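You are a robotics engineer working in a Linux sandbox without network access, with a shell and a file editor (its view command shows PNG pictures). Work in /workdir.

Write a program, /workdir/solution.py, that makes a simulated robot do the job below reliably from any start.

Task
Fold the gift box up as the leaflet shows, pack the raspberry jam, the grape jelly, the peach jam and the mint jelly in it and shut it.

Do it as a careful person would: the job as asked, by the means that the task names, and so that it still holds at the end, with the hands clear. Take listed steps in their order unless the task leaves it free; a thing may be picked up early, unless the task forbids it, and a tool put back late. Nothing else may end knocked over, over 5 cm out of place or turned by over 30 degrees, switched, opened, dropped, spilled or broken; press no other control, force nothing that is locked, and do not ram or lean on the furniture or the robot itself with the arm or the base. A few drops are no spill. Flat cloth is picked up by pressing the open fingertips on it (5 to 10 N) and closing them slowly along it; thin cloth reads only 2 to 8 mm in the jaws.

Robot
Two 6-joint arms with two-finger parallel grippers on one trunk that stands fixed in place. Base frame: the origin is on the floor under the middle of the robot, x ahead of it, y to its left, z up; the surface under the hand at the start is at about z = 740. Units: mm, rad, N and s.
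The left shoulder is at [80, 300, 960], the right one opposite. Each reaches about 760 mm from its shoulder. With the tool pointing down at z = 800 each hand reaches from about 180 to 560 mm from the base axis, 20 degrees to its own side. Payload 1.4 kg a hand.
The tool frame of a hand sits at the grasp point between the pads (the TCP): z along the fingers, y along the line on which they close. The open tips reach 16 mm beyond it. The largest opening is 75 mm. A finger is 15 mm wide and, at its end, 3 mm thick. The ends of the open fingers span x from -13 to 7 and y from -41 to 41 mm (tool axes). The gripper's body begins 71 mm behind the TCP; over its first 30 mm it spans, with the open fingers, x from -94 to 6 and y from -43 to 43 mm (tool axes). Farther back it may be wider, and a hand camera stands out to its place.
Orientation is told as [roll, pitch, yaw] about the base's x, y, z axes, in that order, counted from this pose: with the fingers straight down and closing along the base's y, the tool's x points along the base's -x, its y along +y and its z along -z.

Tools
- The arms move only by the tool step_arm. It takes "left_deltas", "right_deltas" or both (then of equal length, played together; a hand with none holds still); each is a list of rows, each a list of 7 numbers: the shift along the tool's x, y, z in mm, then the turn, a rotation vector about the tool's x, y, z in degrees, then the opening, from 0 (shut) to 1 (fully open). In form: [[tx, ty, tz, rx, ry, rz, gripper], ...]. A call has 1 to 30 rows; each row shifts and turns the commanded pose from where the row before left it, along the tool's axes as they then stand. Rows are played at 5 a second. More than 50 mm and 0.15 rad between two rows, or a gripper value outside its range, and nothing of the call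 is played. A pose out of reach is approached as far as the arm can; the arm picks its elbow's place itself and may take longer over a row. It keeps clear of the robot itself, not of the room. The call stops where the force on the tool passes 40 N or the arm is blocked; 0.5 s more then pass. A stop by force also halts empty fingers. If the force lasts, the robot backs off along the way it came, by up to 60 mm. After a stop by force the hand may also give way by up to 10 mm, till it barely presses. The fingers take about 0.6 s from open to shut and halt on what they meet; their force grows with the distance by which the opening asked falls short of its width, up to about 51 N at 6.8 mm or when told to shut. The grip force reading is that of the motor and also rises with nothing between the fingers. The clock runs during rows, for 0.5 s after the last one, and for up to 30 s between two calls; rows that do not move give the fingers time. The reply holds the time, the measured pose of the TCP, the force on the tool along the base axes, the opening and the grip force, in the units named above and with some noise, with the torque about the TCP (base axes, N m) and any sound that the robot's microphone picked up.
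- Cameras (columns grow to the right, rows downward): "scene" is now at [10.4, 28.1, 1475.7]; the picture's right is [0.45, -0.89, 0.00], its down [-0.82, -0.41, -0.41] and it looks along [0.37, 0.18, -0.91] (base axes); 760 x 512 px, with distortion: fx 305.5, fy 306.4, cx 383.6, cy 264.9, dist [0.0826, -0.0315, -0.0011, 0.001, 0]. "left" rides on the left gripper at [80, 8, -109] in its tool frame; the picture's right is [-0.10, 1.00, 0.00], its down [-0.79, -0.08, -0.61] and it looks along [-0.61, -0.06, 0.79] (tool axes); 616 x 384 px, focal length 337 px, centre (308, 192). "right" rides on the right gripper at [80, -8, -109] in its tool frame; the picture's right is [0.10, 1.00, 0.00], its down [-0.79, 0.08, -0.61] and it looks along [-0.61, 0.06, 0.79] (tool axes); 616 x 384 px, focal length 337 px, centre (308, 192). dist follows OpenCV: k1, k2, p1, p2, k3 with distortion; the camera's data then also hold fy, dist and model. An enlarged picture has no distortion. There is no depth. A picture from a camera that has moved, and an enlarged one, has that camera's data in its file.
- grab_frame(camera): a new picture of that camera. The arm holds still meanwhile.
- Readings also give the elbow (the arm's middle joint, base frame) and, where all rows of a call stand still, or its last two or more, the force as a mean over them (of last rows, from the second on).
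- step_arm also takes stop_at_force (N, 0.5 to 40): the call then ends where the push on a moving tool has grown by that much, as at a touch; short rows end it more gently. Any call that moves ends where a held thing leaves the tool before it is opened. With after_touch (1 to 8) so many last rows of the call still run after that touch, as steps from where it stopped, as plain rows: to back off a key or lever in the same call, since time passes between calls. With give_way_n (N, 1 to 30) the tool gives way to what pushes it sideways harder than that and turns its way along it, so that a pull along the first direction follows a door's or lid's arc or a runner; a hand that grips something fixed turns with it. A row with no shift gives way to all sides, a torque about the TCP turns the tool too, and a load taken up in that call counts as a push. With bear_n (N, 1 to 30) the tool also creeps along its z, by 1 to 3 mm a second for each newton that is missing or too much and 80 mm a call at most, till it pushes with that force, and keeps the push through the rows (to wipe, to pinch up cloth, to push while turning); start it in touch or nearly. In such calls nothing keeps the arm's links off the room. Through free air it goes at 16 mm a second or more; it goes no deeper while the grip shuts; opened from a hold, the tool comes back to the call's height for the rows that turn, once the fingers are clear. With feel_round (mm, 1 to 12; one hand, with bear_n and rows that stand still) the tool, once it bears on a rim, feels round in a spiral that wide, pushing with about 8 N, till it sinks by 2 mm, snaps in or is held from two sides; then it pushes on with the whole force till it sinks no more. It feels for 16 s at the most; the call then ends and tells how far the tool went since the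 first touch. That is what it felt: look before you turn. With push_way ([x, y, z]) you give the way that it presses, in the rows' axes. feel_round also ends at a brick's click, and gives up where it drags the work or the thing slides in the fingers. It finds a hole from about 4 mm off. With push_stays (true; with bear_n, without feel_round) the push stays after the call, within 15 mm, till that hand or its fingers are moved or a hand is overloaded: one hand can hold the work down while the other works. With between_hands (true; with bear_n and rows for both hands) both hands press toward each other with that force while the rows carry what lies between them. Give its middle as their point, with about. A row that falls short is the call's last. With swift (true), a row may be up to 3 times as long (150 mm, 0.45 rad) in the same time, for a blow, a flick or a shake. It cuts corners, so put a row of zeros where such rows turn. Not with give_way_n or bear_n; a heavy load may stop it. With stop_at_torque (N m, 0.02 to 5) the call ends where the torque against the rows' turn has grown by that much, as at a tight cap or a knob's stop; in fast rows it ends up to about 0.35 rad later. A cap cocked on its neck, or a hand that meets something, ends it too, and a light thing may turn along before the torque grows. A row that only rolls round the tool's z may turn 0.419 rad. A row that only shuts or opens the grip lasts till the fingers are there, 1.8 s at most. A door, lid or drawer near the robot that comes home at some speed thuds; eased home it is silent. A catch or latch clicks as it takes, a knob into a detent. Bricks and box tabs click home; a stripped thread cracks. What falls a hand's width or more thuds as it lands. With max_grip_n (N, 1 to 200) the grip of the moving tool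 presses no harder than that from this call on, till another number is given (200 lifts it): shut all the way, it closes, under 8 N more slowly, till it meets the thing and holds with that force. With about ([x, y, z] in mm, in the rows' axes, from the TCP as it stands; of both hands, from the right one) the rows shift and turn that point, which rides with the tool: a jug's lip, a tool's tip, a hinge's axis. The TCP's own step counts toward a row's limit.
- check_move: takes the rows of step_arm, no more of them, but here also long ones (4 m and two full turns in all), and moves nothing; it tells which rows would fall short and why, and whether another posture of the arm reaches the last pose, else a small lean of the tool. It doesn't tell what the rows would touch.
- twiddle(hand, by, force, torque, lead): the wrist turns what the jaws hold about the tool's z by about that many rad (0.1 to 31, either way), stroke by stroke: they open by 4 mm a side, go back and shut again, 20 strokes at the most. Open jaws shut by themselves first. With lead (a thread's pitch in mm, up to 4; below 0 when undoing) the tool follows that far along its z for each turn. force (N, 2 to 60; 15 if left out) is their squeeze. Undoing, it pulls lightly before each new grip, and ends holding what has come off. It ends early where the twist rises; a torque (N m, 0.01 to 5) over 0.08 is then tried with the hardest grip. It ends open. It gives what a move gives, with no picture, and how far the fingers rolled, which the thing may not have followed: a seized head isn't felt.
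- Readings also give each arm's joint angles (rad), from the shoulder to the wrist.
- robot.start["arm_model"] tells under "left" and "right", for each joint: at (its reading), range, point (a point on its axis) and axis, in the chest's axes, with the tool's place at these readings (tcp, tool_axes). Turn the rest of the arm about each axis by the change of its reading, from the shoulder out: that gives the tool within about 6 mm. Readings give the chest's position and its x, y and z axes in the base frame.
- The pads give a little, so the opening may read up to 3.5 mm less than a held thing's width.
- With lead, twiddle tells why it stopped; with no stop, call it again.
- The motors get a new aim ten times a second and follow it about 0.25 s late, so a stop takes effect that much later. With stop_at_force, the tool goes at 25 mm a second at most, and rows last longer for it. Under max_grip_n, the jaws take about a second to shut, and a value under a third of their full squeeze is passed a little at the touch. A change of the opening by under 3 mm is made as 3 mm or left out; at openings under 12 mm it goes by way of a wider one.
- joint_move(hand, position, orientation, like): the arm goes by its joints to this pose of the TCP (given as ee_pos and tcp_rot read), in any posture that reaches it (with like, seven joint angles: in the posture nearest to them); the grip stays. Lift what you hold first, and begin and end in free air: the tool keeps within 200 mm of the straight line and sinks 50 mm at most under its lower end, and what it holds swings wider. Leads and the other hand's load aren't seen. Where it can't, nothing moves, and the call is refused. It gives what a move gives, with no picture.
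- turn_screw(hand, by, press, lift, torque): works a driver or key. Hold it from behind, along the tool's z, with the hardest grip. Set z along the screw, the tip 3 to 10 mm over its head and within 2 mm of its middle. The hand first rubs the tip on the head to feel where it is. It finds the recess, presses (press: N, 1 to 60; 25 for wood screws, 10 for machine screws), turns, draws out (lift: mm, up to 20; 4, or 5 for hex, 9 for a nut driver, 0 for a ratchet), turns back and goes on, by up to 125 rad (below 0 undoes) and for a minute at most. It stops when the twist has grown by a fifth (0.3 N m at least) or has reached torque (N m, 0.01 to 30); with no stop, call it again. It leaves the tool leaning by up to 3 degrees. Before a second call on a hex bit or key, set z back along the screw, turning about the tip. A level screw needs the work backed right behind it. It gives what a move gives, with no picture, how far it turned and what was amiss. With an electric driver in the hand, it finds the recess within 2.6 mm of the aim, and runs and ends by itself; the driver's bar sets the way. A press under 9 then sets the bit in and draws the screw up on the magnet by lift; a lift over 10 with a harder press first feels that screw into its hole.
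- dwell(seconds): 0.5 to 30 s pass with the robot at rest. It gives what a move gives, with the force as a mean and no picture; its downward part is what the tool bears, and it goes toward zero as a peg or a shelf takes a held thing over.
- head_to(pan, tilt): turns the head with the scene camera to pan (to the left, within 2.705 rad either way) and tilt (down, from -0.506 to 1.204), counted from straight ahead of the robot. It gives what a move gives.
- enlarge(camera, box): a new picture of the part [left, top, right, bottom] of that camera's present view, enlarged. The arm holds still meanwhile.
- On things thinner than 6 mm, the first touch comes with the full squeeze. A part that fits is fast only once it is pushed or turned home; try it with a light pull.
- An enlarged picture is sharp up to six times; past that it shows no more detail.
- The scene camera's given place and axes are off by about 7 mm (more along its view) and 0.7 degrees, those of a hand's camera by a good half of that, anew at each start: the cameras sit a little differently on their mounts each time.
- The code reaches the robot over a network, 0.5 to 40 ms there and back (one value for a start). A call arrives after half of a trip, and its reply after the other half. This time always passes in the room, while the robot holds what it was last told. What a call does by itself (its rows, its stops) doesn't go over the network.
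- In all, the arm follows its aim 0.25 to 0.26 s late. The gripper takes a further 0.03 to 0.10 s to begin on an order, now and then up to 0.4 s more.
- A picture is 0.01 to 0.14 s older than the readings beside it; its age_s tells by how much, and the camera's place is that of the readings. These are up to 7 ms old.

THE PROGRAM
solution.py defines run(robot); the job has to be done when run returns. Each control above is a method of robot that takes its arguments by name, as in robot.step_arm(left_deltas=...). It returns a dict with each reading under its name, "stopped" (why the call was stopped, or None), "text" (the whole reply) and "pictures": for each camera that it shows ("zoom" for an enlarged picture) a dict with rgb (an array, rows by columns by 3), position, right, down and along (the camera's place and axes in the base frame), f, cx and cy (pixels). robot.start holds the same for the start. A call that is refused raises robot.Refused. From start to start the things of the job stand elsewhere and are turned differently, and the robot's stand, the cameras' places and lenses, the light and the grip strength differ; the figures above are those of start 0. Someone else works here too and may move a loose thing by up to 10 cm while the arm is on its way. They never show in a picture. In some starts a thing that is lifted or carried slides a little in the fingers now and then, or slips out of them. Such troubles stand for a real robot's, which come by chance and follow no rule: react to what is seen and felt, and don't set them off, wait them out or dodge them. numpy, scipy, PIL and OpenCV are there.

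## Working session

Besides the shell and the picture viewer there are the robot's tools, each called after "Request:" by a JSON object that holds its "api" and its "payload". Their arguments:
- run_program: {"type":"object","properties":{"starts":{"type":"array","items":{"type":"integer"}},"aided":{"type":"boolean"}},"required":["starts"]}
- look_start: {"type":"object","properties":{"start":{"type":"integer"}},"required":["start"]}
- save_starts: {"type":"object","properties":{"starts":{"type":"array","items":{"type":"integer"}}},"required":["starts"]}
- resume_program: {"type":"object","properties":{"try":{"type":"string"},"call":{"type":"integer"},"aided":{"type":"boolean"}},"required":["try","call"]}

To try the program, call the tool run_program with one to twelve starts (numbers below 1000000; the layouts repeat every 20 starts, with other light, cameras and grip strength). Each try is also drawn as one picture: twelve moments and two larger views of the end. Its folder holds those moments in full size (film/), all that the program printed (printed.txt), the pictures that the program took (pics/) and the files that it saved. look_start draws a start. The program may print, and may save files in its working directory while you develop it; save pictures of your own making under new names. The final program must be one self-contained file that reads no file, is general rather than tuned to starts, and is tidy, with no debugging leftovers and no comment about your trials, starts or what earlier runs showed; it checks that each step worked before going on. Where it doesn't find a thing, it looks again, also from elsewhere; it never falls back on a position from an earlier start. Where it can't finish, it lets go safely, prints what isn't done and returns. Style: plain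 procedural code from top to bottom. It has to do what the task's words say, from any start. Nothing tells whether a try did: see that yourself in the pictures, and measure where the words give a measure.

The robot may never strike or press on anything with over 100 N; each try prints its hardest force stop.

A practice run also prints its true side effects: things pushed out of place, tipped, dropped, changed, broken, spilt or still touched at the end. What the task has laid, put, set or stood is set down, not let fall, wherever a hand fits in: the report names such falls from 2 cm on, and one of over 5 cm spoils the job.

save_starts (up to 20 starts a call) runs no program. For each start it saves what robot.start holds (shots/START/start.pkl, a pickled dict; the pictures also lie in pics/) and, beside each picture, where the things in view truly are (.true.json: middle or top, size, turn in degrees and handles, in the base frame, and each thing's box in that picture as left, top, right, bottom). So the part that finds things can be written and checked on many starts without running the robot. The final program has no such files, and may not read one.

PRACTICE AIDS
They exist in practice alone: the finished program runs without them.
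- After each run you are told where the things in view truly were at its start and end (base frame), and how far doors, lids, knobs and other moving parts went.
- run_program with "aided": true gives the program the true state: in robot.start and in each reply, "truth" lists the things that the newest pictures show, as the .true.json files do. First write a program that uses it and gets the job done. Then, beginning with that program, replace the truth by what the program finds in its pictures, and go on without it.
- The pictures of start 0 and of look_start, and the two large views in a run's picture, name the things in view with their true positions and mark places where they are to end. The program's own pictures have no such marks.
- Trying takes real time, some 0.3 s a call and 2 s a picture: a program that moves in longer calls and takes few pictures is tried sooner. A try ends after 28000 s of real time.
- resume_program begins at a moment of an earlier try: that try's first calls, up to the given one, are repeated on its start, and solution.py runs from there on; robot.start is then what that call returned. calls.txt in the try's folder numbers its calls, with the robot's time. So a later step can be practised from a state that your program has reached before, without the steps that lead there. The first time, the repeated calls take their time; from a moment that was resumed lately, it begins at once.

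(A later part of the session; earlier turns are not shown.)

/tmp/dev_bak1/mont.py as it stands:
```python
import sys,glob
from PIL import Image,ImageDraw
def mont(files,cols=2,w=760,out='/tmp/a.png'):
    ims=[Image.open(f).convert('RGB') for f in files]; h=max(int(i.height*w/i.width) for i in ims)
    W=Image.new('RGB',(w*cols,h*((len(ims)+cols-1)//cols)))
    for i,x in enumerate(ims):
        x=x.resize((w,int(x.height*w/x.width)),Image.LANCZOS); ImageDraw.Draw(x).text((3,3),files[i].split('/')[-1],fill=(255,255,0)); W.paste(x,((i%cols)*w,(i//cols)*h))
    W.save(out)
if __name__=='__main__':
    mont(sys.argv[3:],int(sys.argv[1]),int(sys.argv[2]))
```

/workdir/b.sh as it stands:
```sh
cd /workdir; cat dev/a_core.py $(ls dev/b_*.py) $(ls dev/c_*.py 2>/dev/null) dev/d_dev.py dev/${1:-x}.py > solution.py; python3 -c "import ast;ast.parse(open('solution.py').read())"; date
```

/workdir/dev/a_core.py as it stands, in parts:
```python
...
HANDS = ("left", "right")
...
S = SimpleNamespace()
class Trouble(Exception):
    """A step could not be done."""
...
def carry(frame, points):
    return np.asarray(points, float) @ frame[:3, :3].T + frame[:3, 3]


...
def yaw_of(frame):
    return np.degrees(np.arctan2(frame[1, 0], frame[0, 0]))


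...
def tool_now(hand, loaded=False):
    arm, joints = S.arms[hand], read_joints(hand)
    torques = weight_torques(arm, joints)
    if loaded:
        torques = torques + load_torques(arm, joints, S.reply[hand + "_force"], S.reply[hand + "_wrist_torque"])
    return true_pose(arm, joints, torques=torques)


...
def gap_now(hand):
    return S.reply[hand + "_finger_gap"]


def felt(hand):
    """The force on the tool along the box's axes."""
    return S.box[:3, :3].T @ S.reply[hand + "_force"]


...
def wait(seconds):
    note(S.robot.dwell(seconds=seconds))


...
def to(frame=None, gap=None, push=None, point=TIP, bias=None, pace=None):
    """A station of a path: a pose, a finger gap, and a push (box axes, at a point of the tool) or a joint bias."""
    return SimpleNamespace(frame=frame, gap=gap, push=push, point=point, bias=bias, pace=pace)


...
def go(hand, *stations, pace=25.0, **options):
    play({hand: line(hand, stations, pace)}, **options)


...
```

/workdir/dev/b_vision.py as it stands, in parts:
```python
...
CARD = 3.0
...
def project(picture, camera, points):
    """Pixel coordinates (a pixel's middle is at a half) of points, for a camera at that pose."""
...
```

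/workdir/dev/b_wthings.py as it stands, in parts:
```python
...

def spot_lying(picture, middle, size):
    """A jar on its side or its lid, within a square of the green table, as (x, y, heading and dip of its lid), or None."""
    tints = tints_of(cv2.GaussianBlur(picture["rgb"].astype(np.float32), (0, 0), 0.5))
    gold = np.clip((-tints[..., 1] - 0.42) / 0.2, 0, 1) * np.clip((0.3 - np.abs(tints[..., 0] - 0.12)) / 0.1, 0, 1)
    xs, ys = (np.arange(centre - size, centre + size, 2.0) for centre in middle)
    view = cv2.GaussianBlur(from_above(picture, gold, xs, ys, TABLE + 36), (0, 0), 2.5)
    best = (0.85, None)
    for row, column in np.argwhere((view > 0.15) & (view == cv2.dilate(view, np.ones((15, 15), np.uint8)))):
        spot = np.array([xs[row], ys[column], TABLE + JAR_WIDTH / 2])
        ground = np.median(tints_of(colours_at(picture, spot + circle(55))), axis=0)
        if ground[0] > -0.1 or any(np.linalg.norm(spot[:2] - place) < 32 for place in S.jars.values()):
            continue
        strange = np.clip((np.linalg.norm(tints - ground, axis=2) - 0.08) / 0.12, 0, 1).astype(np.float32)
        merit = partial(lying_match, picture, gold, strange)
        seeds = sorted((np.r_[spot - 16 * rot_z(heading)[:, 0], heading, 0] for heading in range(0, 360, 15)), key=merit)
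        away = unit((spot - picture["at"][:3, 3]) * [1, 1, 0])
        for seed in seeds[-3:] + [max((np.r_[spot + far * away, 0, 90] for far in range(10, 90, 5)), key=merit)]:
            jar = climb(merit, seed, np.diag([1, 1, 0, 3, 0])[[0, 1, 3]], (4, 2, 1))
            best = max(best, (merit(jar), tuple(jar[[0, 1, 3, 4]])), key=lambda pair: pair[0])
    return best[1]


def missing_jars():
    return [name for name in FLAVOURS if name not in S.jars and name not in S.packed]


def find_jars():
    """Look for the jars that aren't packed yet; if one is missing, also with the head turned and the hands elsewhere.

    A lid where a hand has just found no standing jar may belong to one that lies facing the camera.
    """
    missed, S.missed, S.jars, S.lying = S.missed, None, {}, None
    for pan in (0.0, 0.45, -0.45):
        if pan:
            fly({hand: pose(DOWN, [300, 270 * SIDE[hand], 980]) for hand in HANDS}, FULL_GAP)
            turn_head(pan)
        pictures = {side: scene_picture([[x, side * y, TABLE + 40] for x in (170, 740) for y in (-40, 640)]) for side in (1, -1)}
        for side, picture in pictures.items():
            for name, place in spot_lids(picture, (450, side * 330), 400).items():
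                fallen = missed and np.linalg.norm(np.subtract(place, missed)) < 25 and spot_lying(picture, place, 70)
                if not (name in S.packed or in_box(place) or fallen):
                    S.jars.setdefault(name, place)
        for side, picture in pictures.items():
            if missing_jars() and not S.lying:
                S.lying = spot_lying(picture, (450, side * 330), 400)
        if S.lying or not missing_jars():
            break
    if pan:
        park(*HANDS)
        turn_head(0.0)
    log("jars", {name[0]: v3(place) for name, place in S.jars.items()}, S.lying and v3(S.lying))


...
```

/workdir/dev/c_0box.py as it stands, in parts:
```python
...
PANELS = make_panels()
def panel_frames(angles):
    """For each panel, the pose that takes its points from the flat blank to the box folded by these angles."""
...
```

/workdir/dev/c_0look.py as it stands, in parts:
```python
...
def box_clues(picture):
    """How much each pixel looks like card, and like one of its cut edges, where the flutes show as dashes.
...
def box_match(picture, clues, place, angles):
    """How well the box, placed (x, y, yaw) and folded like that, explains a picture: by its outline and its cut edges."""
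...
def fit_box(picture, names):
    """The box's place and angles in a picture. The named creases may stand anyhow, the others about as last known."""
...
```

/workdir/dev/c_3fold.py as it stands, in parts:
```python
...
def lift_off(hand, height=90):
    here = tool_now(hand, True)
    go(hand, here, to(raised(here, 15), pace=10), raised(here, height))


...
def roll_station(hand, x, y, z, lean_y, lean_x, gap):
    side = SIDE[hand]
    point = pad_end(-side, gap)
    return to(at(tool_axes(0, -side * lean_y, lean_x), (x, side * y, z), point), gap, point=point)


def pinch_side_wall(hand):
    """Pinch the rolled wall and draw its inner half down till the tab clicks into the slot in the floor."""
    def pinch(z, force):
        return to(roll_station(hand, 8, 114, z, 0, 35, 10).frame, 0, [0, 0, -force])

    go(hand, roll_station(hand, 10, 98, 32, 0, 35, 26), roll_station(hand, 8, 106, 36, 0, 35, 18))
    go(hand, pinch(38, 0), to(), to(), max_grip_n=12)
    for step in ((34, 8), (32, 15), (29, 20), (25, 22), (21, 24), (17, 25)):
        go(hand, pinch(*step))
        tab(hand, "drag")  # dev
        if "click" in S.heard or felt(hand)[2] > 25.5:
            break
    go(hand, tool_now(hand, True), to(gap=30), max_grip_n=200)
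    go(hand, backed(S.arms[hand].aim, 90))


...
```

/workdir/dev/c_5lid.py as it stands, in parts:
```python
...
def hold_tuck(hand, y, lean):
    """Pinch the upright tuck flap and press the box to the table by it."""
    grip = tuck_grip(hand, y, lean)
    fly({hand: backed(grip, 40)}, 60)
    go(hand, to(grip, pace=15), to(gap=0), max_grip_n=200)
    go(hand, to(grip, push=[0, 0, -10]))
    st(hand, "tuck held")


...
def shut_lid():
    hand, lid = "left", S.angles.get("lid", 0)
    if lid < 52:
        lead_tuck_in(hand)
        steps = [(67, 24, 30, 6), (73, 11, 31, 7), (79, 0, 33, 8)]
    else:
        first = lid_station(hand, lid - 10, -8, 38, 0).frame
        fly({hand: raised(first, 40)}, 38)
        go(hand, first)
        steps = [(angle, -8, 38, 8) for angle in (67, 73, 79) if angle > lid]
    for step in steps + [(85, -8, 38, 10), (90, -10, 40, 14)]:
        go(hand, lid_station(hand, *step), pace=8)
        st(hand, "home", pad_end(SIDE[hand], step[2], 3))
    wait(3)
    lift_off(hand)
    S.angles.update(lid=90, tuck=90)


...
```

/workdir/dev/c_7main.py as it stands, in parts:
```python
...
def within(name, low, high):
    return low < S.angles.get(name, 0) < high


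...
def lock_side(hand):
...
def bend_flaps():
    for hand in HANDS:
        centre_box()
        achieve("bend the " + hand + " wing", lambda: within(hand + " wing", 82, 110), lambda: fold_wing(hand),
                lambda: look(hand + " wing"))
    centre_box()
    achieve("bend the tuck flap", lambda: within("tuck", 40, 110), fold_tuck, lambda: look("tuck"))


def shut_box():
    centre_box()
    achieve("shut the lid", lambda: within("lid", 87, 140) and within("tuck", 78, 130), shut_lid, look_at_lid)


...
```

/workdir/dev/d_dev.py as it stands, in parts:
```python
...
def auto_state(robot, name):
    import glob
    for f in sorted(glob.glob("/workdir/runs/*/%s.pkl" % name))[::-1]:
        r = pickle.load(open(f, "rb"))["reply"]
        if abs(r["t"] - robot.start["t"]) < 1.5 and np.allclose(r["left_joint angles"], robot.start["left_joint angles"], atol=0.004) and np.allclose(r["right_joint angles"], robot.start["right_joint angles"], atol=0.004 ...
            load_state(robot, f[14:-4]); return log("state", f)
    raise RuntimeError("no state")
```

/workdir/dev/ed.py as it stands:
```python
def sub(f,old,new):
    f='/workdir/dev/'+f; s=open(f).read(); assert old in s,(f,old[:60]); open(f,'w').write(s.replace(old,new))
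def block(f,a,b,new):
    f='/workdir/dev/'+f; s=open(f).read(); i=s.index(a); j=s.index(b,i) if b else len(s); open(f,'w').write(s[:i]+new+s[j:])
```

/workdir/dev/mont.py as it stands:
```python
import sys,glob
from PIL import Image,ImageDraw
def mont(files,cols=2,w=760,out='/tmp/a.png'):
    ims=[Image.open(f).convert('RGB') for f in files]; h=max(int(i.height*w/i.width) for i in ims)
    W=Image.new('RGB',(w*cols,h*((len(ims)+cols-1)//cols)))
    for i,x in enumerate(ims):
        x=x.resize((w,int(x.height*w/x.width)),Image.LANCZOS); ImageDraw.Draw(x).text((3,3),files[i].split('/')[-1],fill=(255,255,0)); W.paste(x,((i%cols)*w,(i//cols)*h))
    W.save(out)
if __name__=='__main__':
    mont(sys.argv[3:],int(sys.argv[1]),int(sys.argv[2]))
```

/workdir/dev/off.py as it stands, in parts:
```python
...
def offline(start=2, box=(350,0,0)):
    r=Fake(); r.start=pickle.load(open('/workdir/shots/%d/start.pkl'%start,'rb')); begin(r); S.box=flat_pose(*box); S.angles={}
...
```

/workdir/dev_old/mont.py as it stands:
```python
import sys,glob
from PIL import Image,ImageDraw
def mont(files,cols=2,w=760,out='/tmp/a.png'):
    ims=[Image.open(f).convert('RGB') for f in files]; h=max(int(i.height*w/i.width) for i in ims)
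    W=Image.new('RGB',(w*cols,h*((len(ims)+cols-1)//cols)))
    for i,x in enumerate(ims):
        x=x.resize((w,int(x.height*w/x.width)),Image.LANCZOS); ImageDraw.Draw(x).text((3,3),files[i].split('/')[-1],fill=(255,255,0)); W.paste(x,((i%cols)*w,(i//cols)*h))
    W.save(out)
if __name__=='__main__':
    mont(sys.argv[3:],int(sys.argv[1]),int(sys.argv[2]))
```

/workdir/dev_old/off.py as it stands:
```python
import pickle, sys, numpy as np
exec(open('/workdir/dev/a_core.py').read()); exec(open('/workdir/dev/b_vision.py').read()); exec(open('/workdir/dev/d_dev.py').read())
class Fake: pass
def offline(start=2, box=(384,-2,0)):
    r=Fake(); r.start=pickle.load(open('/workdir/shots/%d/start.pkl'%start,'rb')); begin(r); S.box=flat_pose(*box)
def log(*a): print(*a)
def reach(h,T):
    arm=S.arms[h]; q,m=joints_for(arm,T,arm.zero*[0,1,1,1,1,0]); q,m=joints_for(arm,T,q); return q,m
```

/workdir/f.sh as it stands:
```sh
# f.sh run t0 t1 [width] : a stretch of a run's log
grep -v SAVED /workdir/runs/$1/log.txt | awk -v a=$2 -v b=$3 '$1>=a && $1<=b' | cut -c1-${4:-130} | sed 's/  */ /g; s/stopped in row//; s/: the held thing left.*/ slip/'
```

View /tmp/a.png

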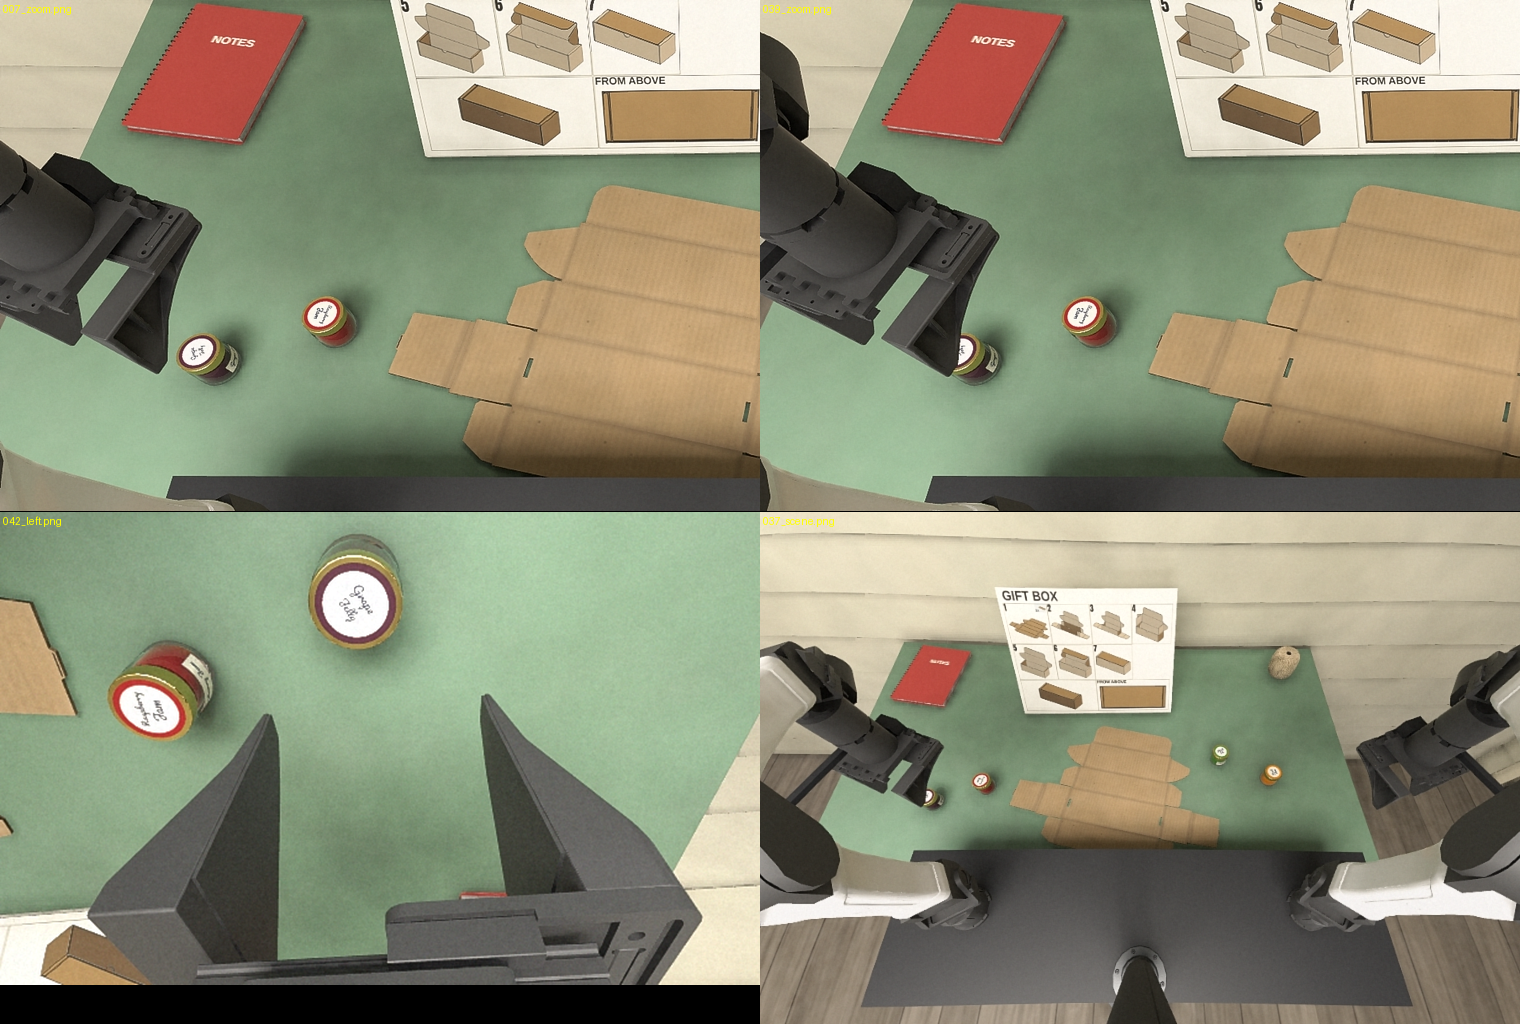

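```bash
cd /workdir && cat > /tmp/e.py <<'EOF'
exec(open('/workdir/dev/ed.py').read())
sub('b_wthings.py', '''        for side, picture in pictures.items():
            if missing_jars() and not S.lying:
                S.lying = spot_lying(picture, (450, side * 330), 400)
        if S.lying or not missing_jars():
            break
''', '''        if missing_jars():
            lying = [spot_lying(picture, (450, side * 330), 400) for side, picture in pictures.items()] + lying
        S.lying = next((jar for jar in lying if jar and missing_jars() and not by_a_jar(jar[:2], 38)), None)
        if not missing_jars() or pan and S.lying:
            break
''')
sub('b_wthings.py', '''    missed, S.missed, S.jars, S.lying = S.missed, None, {}, None
''', '''    missed, S.missed, S.jars, lying = S.missed, None, {}, []
''')
sub('b_wthings.py', '''    A lid where a hand has just found no standing jar may belong to one that lies facing the camera.
''', '''    A jar that a hand half hides can look like a fallen one. A lid where a hand has just found no standing jar may belong
    to one that lies facing the camera.
''')
sub('b_wthings.py', '''any(np.linalg.norm(spot[:2] - place) < 32 for place in S.jars.values()):''', '''by_a_jar(spot[:2], 32):''')
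sub('b_wthings.py', '''def spot_lying(picture, middle, size):''', '''def by_a_jar(spot, distance):
    return any(np.linalg.norm(np.subtract(spot, place)) < distance for place in S.jars.values())


def spot_lying(picture, middle, size):''')
EOF
python3 /tmp/e.py; sh b.sh; sh f.sh 071_start146 735 890 150; echo; sh f.sh 071_start154 555 600 150 | grep -v " f l"; echo;  sh f.sh 071_start155 440 480 150 | grep -v " f r"
```

```text
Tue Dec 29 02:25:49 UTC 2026
 737.5 tuck held l 40,-56,184 e 1,1,1 F -2,2,11 g2 RW=94 tuck=0 
 737.5 tuck TRUTH ([408.0, -5.0, 741.0], -90.0, 0) 
 738.9 rot l 20,-56,182 e 2,1,-1 F -3,2,15 g2 lid=6 tuck=16 
 740.0 rot l 14,-55,176 e -3,0,-1 F -2,-1,11 g2 back=89 tuck=40 
 741.2 rot l 3,-55,166 e 0,0,-1 F -3,-3,8 g2 tuck=56 
 742.4 rot l -1,-55,158 e 1,0,-2 F -2,-3,10 g2 tuck=70 
 743.6 on l -2,-54,153 e 1,-1,1 F -2,-1,8 g13 tuck=77 
 744.6 on l -6,-54,139 e 5,-1,8 F -1,-2,6 g18 lid=8 tuck=98 
 745.5 on l -5,-54,132 e 4,-1,9 F -1,-3,5 g25 back=90 tuck=109 
 747.0 on l -7,-51,116 e 7,-4,19 F -1,-2,3 g31 lid=6 tuck=126 
 747.9 on l -5,-50,108 e 7,-5,20 F -2,-1,4 g37 tuck=134 
 757.3 LOOK 412,-9,0 true 409,-5,0 lid=1 tuck=32 LT=83(92) RT=83(92) RI=97(88) front=90 back=90
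 757.3 ===== bend the tuck flap 1
 766.0 tuck held l 34,-38,165 e 8,-17,20 F 2,0,0 g0 lid=-0 tuck=76 
 766.0 tuck TRUTH ([409.0, -5.0, 741.0], -90.0, 0) 
 767.3 rot l 11,-39,160 e 11,-16,22 F 1,-1,1 g0 
 768.5 rot l -1,-40,148 e 12,-15,26 F 1,-1,2 g0 lid=4 tuck=92 
 769.6 rot l -8,-42,133 e 11,-13,31 F 0,-1,3 g0 tuck=109 
 770.7 rot l -8,-45,121 e 8,-10,34 F 0,0,3 g0 lid=3 tuck=121 
 771.5 on l -6,-46,124 e 5,-9,30 F 0,1,5 g13 lid=5 tuck=128 
 772.9 on l -8,-44,116 e 7,-11,32 F -1,0,2 g19 lid=3 tuck=124 
 773.8 on l -8,-45,114 e 6,-10,27 F -1,-1,2 g22 lid=5 tuck=127 
 775.3 on l -5,-45,111 e 5,-10,23 F -1,-1,4 g31 tuck=132 
 776.7 on l -5,-45,101 e 7,-10,27 F -1,0,3 g37 tuck=138 
 786.1 LOOK 419,-11,2 true 416,-7,2 lid=1 tuck=76 LT=83(92) RT=83(92) RI=97(88) front=90 back=90
 786.1 ===== slide the box into reach 0
 786.1 tight way right 1005.9 14
 795.6 grip r -43,-32,17 e 2,2,-1 F -1,-1,3 g2 lid=2 BOX 415,-7,2 
 798.6 tight way right 1377.6 14
 802.8 LOOK 412,-11,0 true 409,-6,0 tuck=59 LT=83(92) RT=83(91) RI=97(88) front=90 back=90
 802.8 ===== shut the lid 0
 807.3 lid TRUTH ([409.0, -6.0, 741.0], -90.0, 0) back=89 lid=-1 tuck=66
 808.3 f l -6,8,155 e -3,2,1 F 4,-2,1 g75 lid=1 tuck=84 BOX 409,-6,0 
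 809.3 f l -8,10,141 e 1,0,-3 F 1,1,2 g75 tuck=99 
 810.0 f l -2,11,126 e 1,-1,1 F 1,1,2 g52 tuck=117 
 811.2 f l 6,9,126 e -2,1,0 F 1,0,2 g36 tuck=125 
 812.0 f l 2,8,123 e -5,2,-2 F 3,-3,0 g33 back=91 lid=6 tuck=127 
 812.7 f l -1,8,122 e -5,2,-3 F 2,1,4 g33 lid=8 
 813.5 f l -4,7,118 e -7,3,-4 F 3,1,6 g33 lid=12 
 814.2 f l -6,6,113 e -10,4,-6 F 1,1,7 g29 lid=18 tuck=132 
 815.6 STOP  1 (left hand) slip
 816.3 f l -14,6,105 e -7,4,-5 F 1,1,8 g30 lid=27 tuck=130 
 817.1 f l -21,5,97 e -3,5,-4 F 1,1,9 g30 lid=39 tuck=127 
 817.8 f l -28,6,87 e 2,4,0 F -1,-1,7 g30 lid=51 tuck=122 
 818.5 f l -29,7,83 e 1,3,-2 F 1,0,6 g30 lid=55 
 819.3 f l -29,8,78 e 0,2,-2 F -2,1,8 g30 lid=59 
 820.2 home l -13,7,90 e 2,3,1 F 2,-1,5 g30 lid=66 tuck=111 BOX 405,-5,1 
 821.1 home l -16,9,82 e 2,1,2 F 2,-2,4 g30 lid=75 tuck=102 
 822.1 home l -17,11,74 e 2,-1,5 F 1,-1,3 g33 lid=84 tuck=95 
 823.6 home l -17,9,68 e 1,1,5 F 3,-2,7 g39 lid=92 tuck=88 
 824.5 home l -17,9,66 e 1,1,2 F 1,1,19 g39 
 833.6 LOOK 406,-10,0 true 404,-4,1 lid=40 tuck=58 LT=83(92) RT=83(91) RI=97(88) front=90 back=90
 839.1 LOOK 406,-10,0 true 404,-4,1 lid=80(78) tuck=93(100) LT=83(92) LI=97(88) front=90(89) back=90(91)
 843.2 ===== shut the lid 1
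 848.1 home l -20,16,67 e 4,-6,6 F 1,-1,4 g38 
 848.8 home l -20,16,66 e 3,-6,1 F 0,1,17 g41 
 857.0 LOOK 406,-10,0 true 404,-4,1 lid=42 tuck=47 LT=83(92) RT=83(91) RI=97(88) front=90 back=90
 861.5 LOOK 406,-10,0 true 404,-4,1 lid=80(78) tuck=88(100) LT=83(92) LI=97(88) front=90(89) back=90(91)
 865.5 ===== shut the lid 2
 870.4 home l -23,17,67 e 7,-7,5 F -1,0,4 g38 
 871.1 home l -22,15,66 e 5,-5,1 F 0,0,16 g41 
 879.5 LOOK 405,-10,1 true 404,-4,1 lid=40 tuck=58 LT=83(92) LI=97(88) RT=83(91) RI=97(88) front=90 back=90
 884.0 LOOK 405,-10,1 true 404,-4,1 lid=128(91) tuck=102(89) LT=83(92) LI=97(88) front=90(89) back=90(91)

 567.4 STOP  2 (left hand) slip
 570.8 drag tab y 117.01 z 2.87 top 67.7 hand 10,120,36 F -3,0,17 g8.7 N30 
 571.6 drag tab y 116.97 z 2.77 top 68.4 hand 9,121,34 F -4,2,26 g8.7 N30 
 580.6 LOOK 404,-11,-1 true 400,-4,0 front=90 back=64 LO=51(51) LT=64(54) LI=53(61) RT=83(95) RI=97(85)
 580.6 LOOK 404,-11,-1 true 400,-4,0 front=90 back=64 LO=51(51) LT=64(54) LI=52(61) RT=83(95) RI=97(85)
 580.6 ===== lock the left side wall 1
 594.5 grip r -44,-48,20 e 2,-1,-3 F 1,1,0 g2 LI=61 LO=51 LT=54 BOX 399,-3,0 
 595.4 hold r -43,-49,19 e 2,0,-2 F 0,0,11 g2 

 442.2 drag tab y 117.06 z 2.71 top 69.2 hand 1,-121,27 F 1,-1,-1 g8.6 N37 
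 443.1 drag tab y 117.06 z 2.73 top 69.1 hand 1,-120,25 F -3,0,17 g8.6 N38 
 443.9 drag tab y 117.06 z 2.71 top 69.2 hand -1,-122,21 F -2,-1,26 g8.6 N38 
 453.1 LOOK 402,2,-2 true 399,2,-1 front=90 back=64 RO=90(90) RT=83(70) RI=97(106)
 461.5 rim tab y 112.37 z 2.72 top 71.2 hand 0,-115,69 F 0,0,17 g23.9 N0 
 462.3 rim tab y 112.36 z 2.71 top 71.5 hand -1,-116,68 F 0,1,25 g23.9 N0 
 466.6 LOOK 402,2,-2 true 399,1,-1 front=90 back=64 RO=89(90) RT=83(70) RI=97(106)
 466.6 ===== lock the right side wall 1
 477.3 grip l -42,48,18 e 0,1,-2 F 0,0,1 g2 RI=106 RT=70 BOX 400,1,-1 
 478.2 hold l -41,47,17 e 0,1,-1 F -2,1,10 g2 
```

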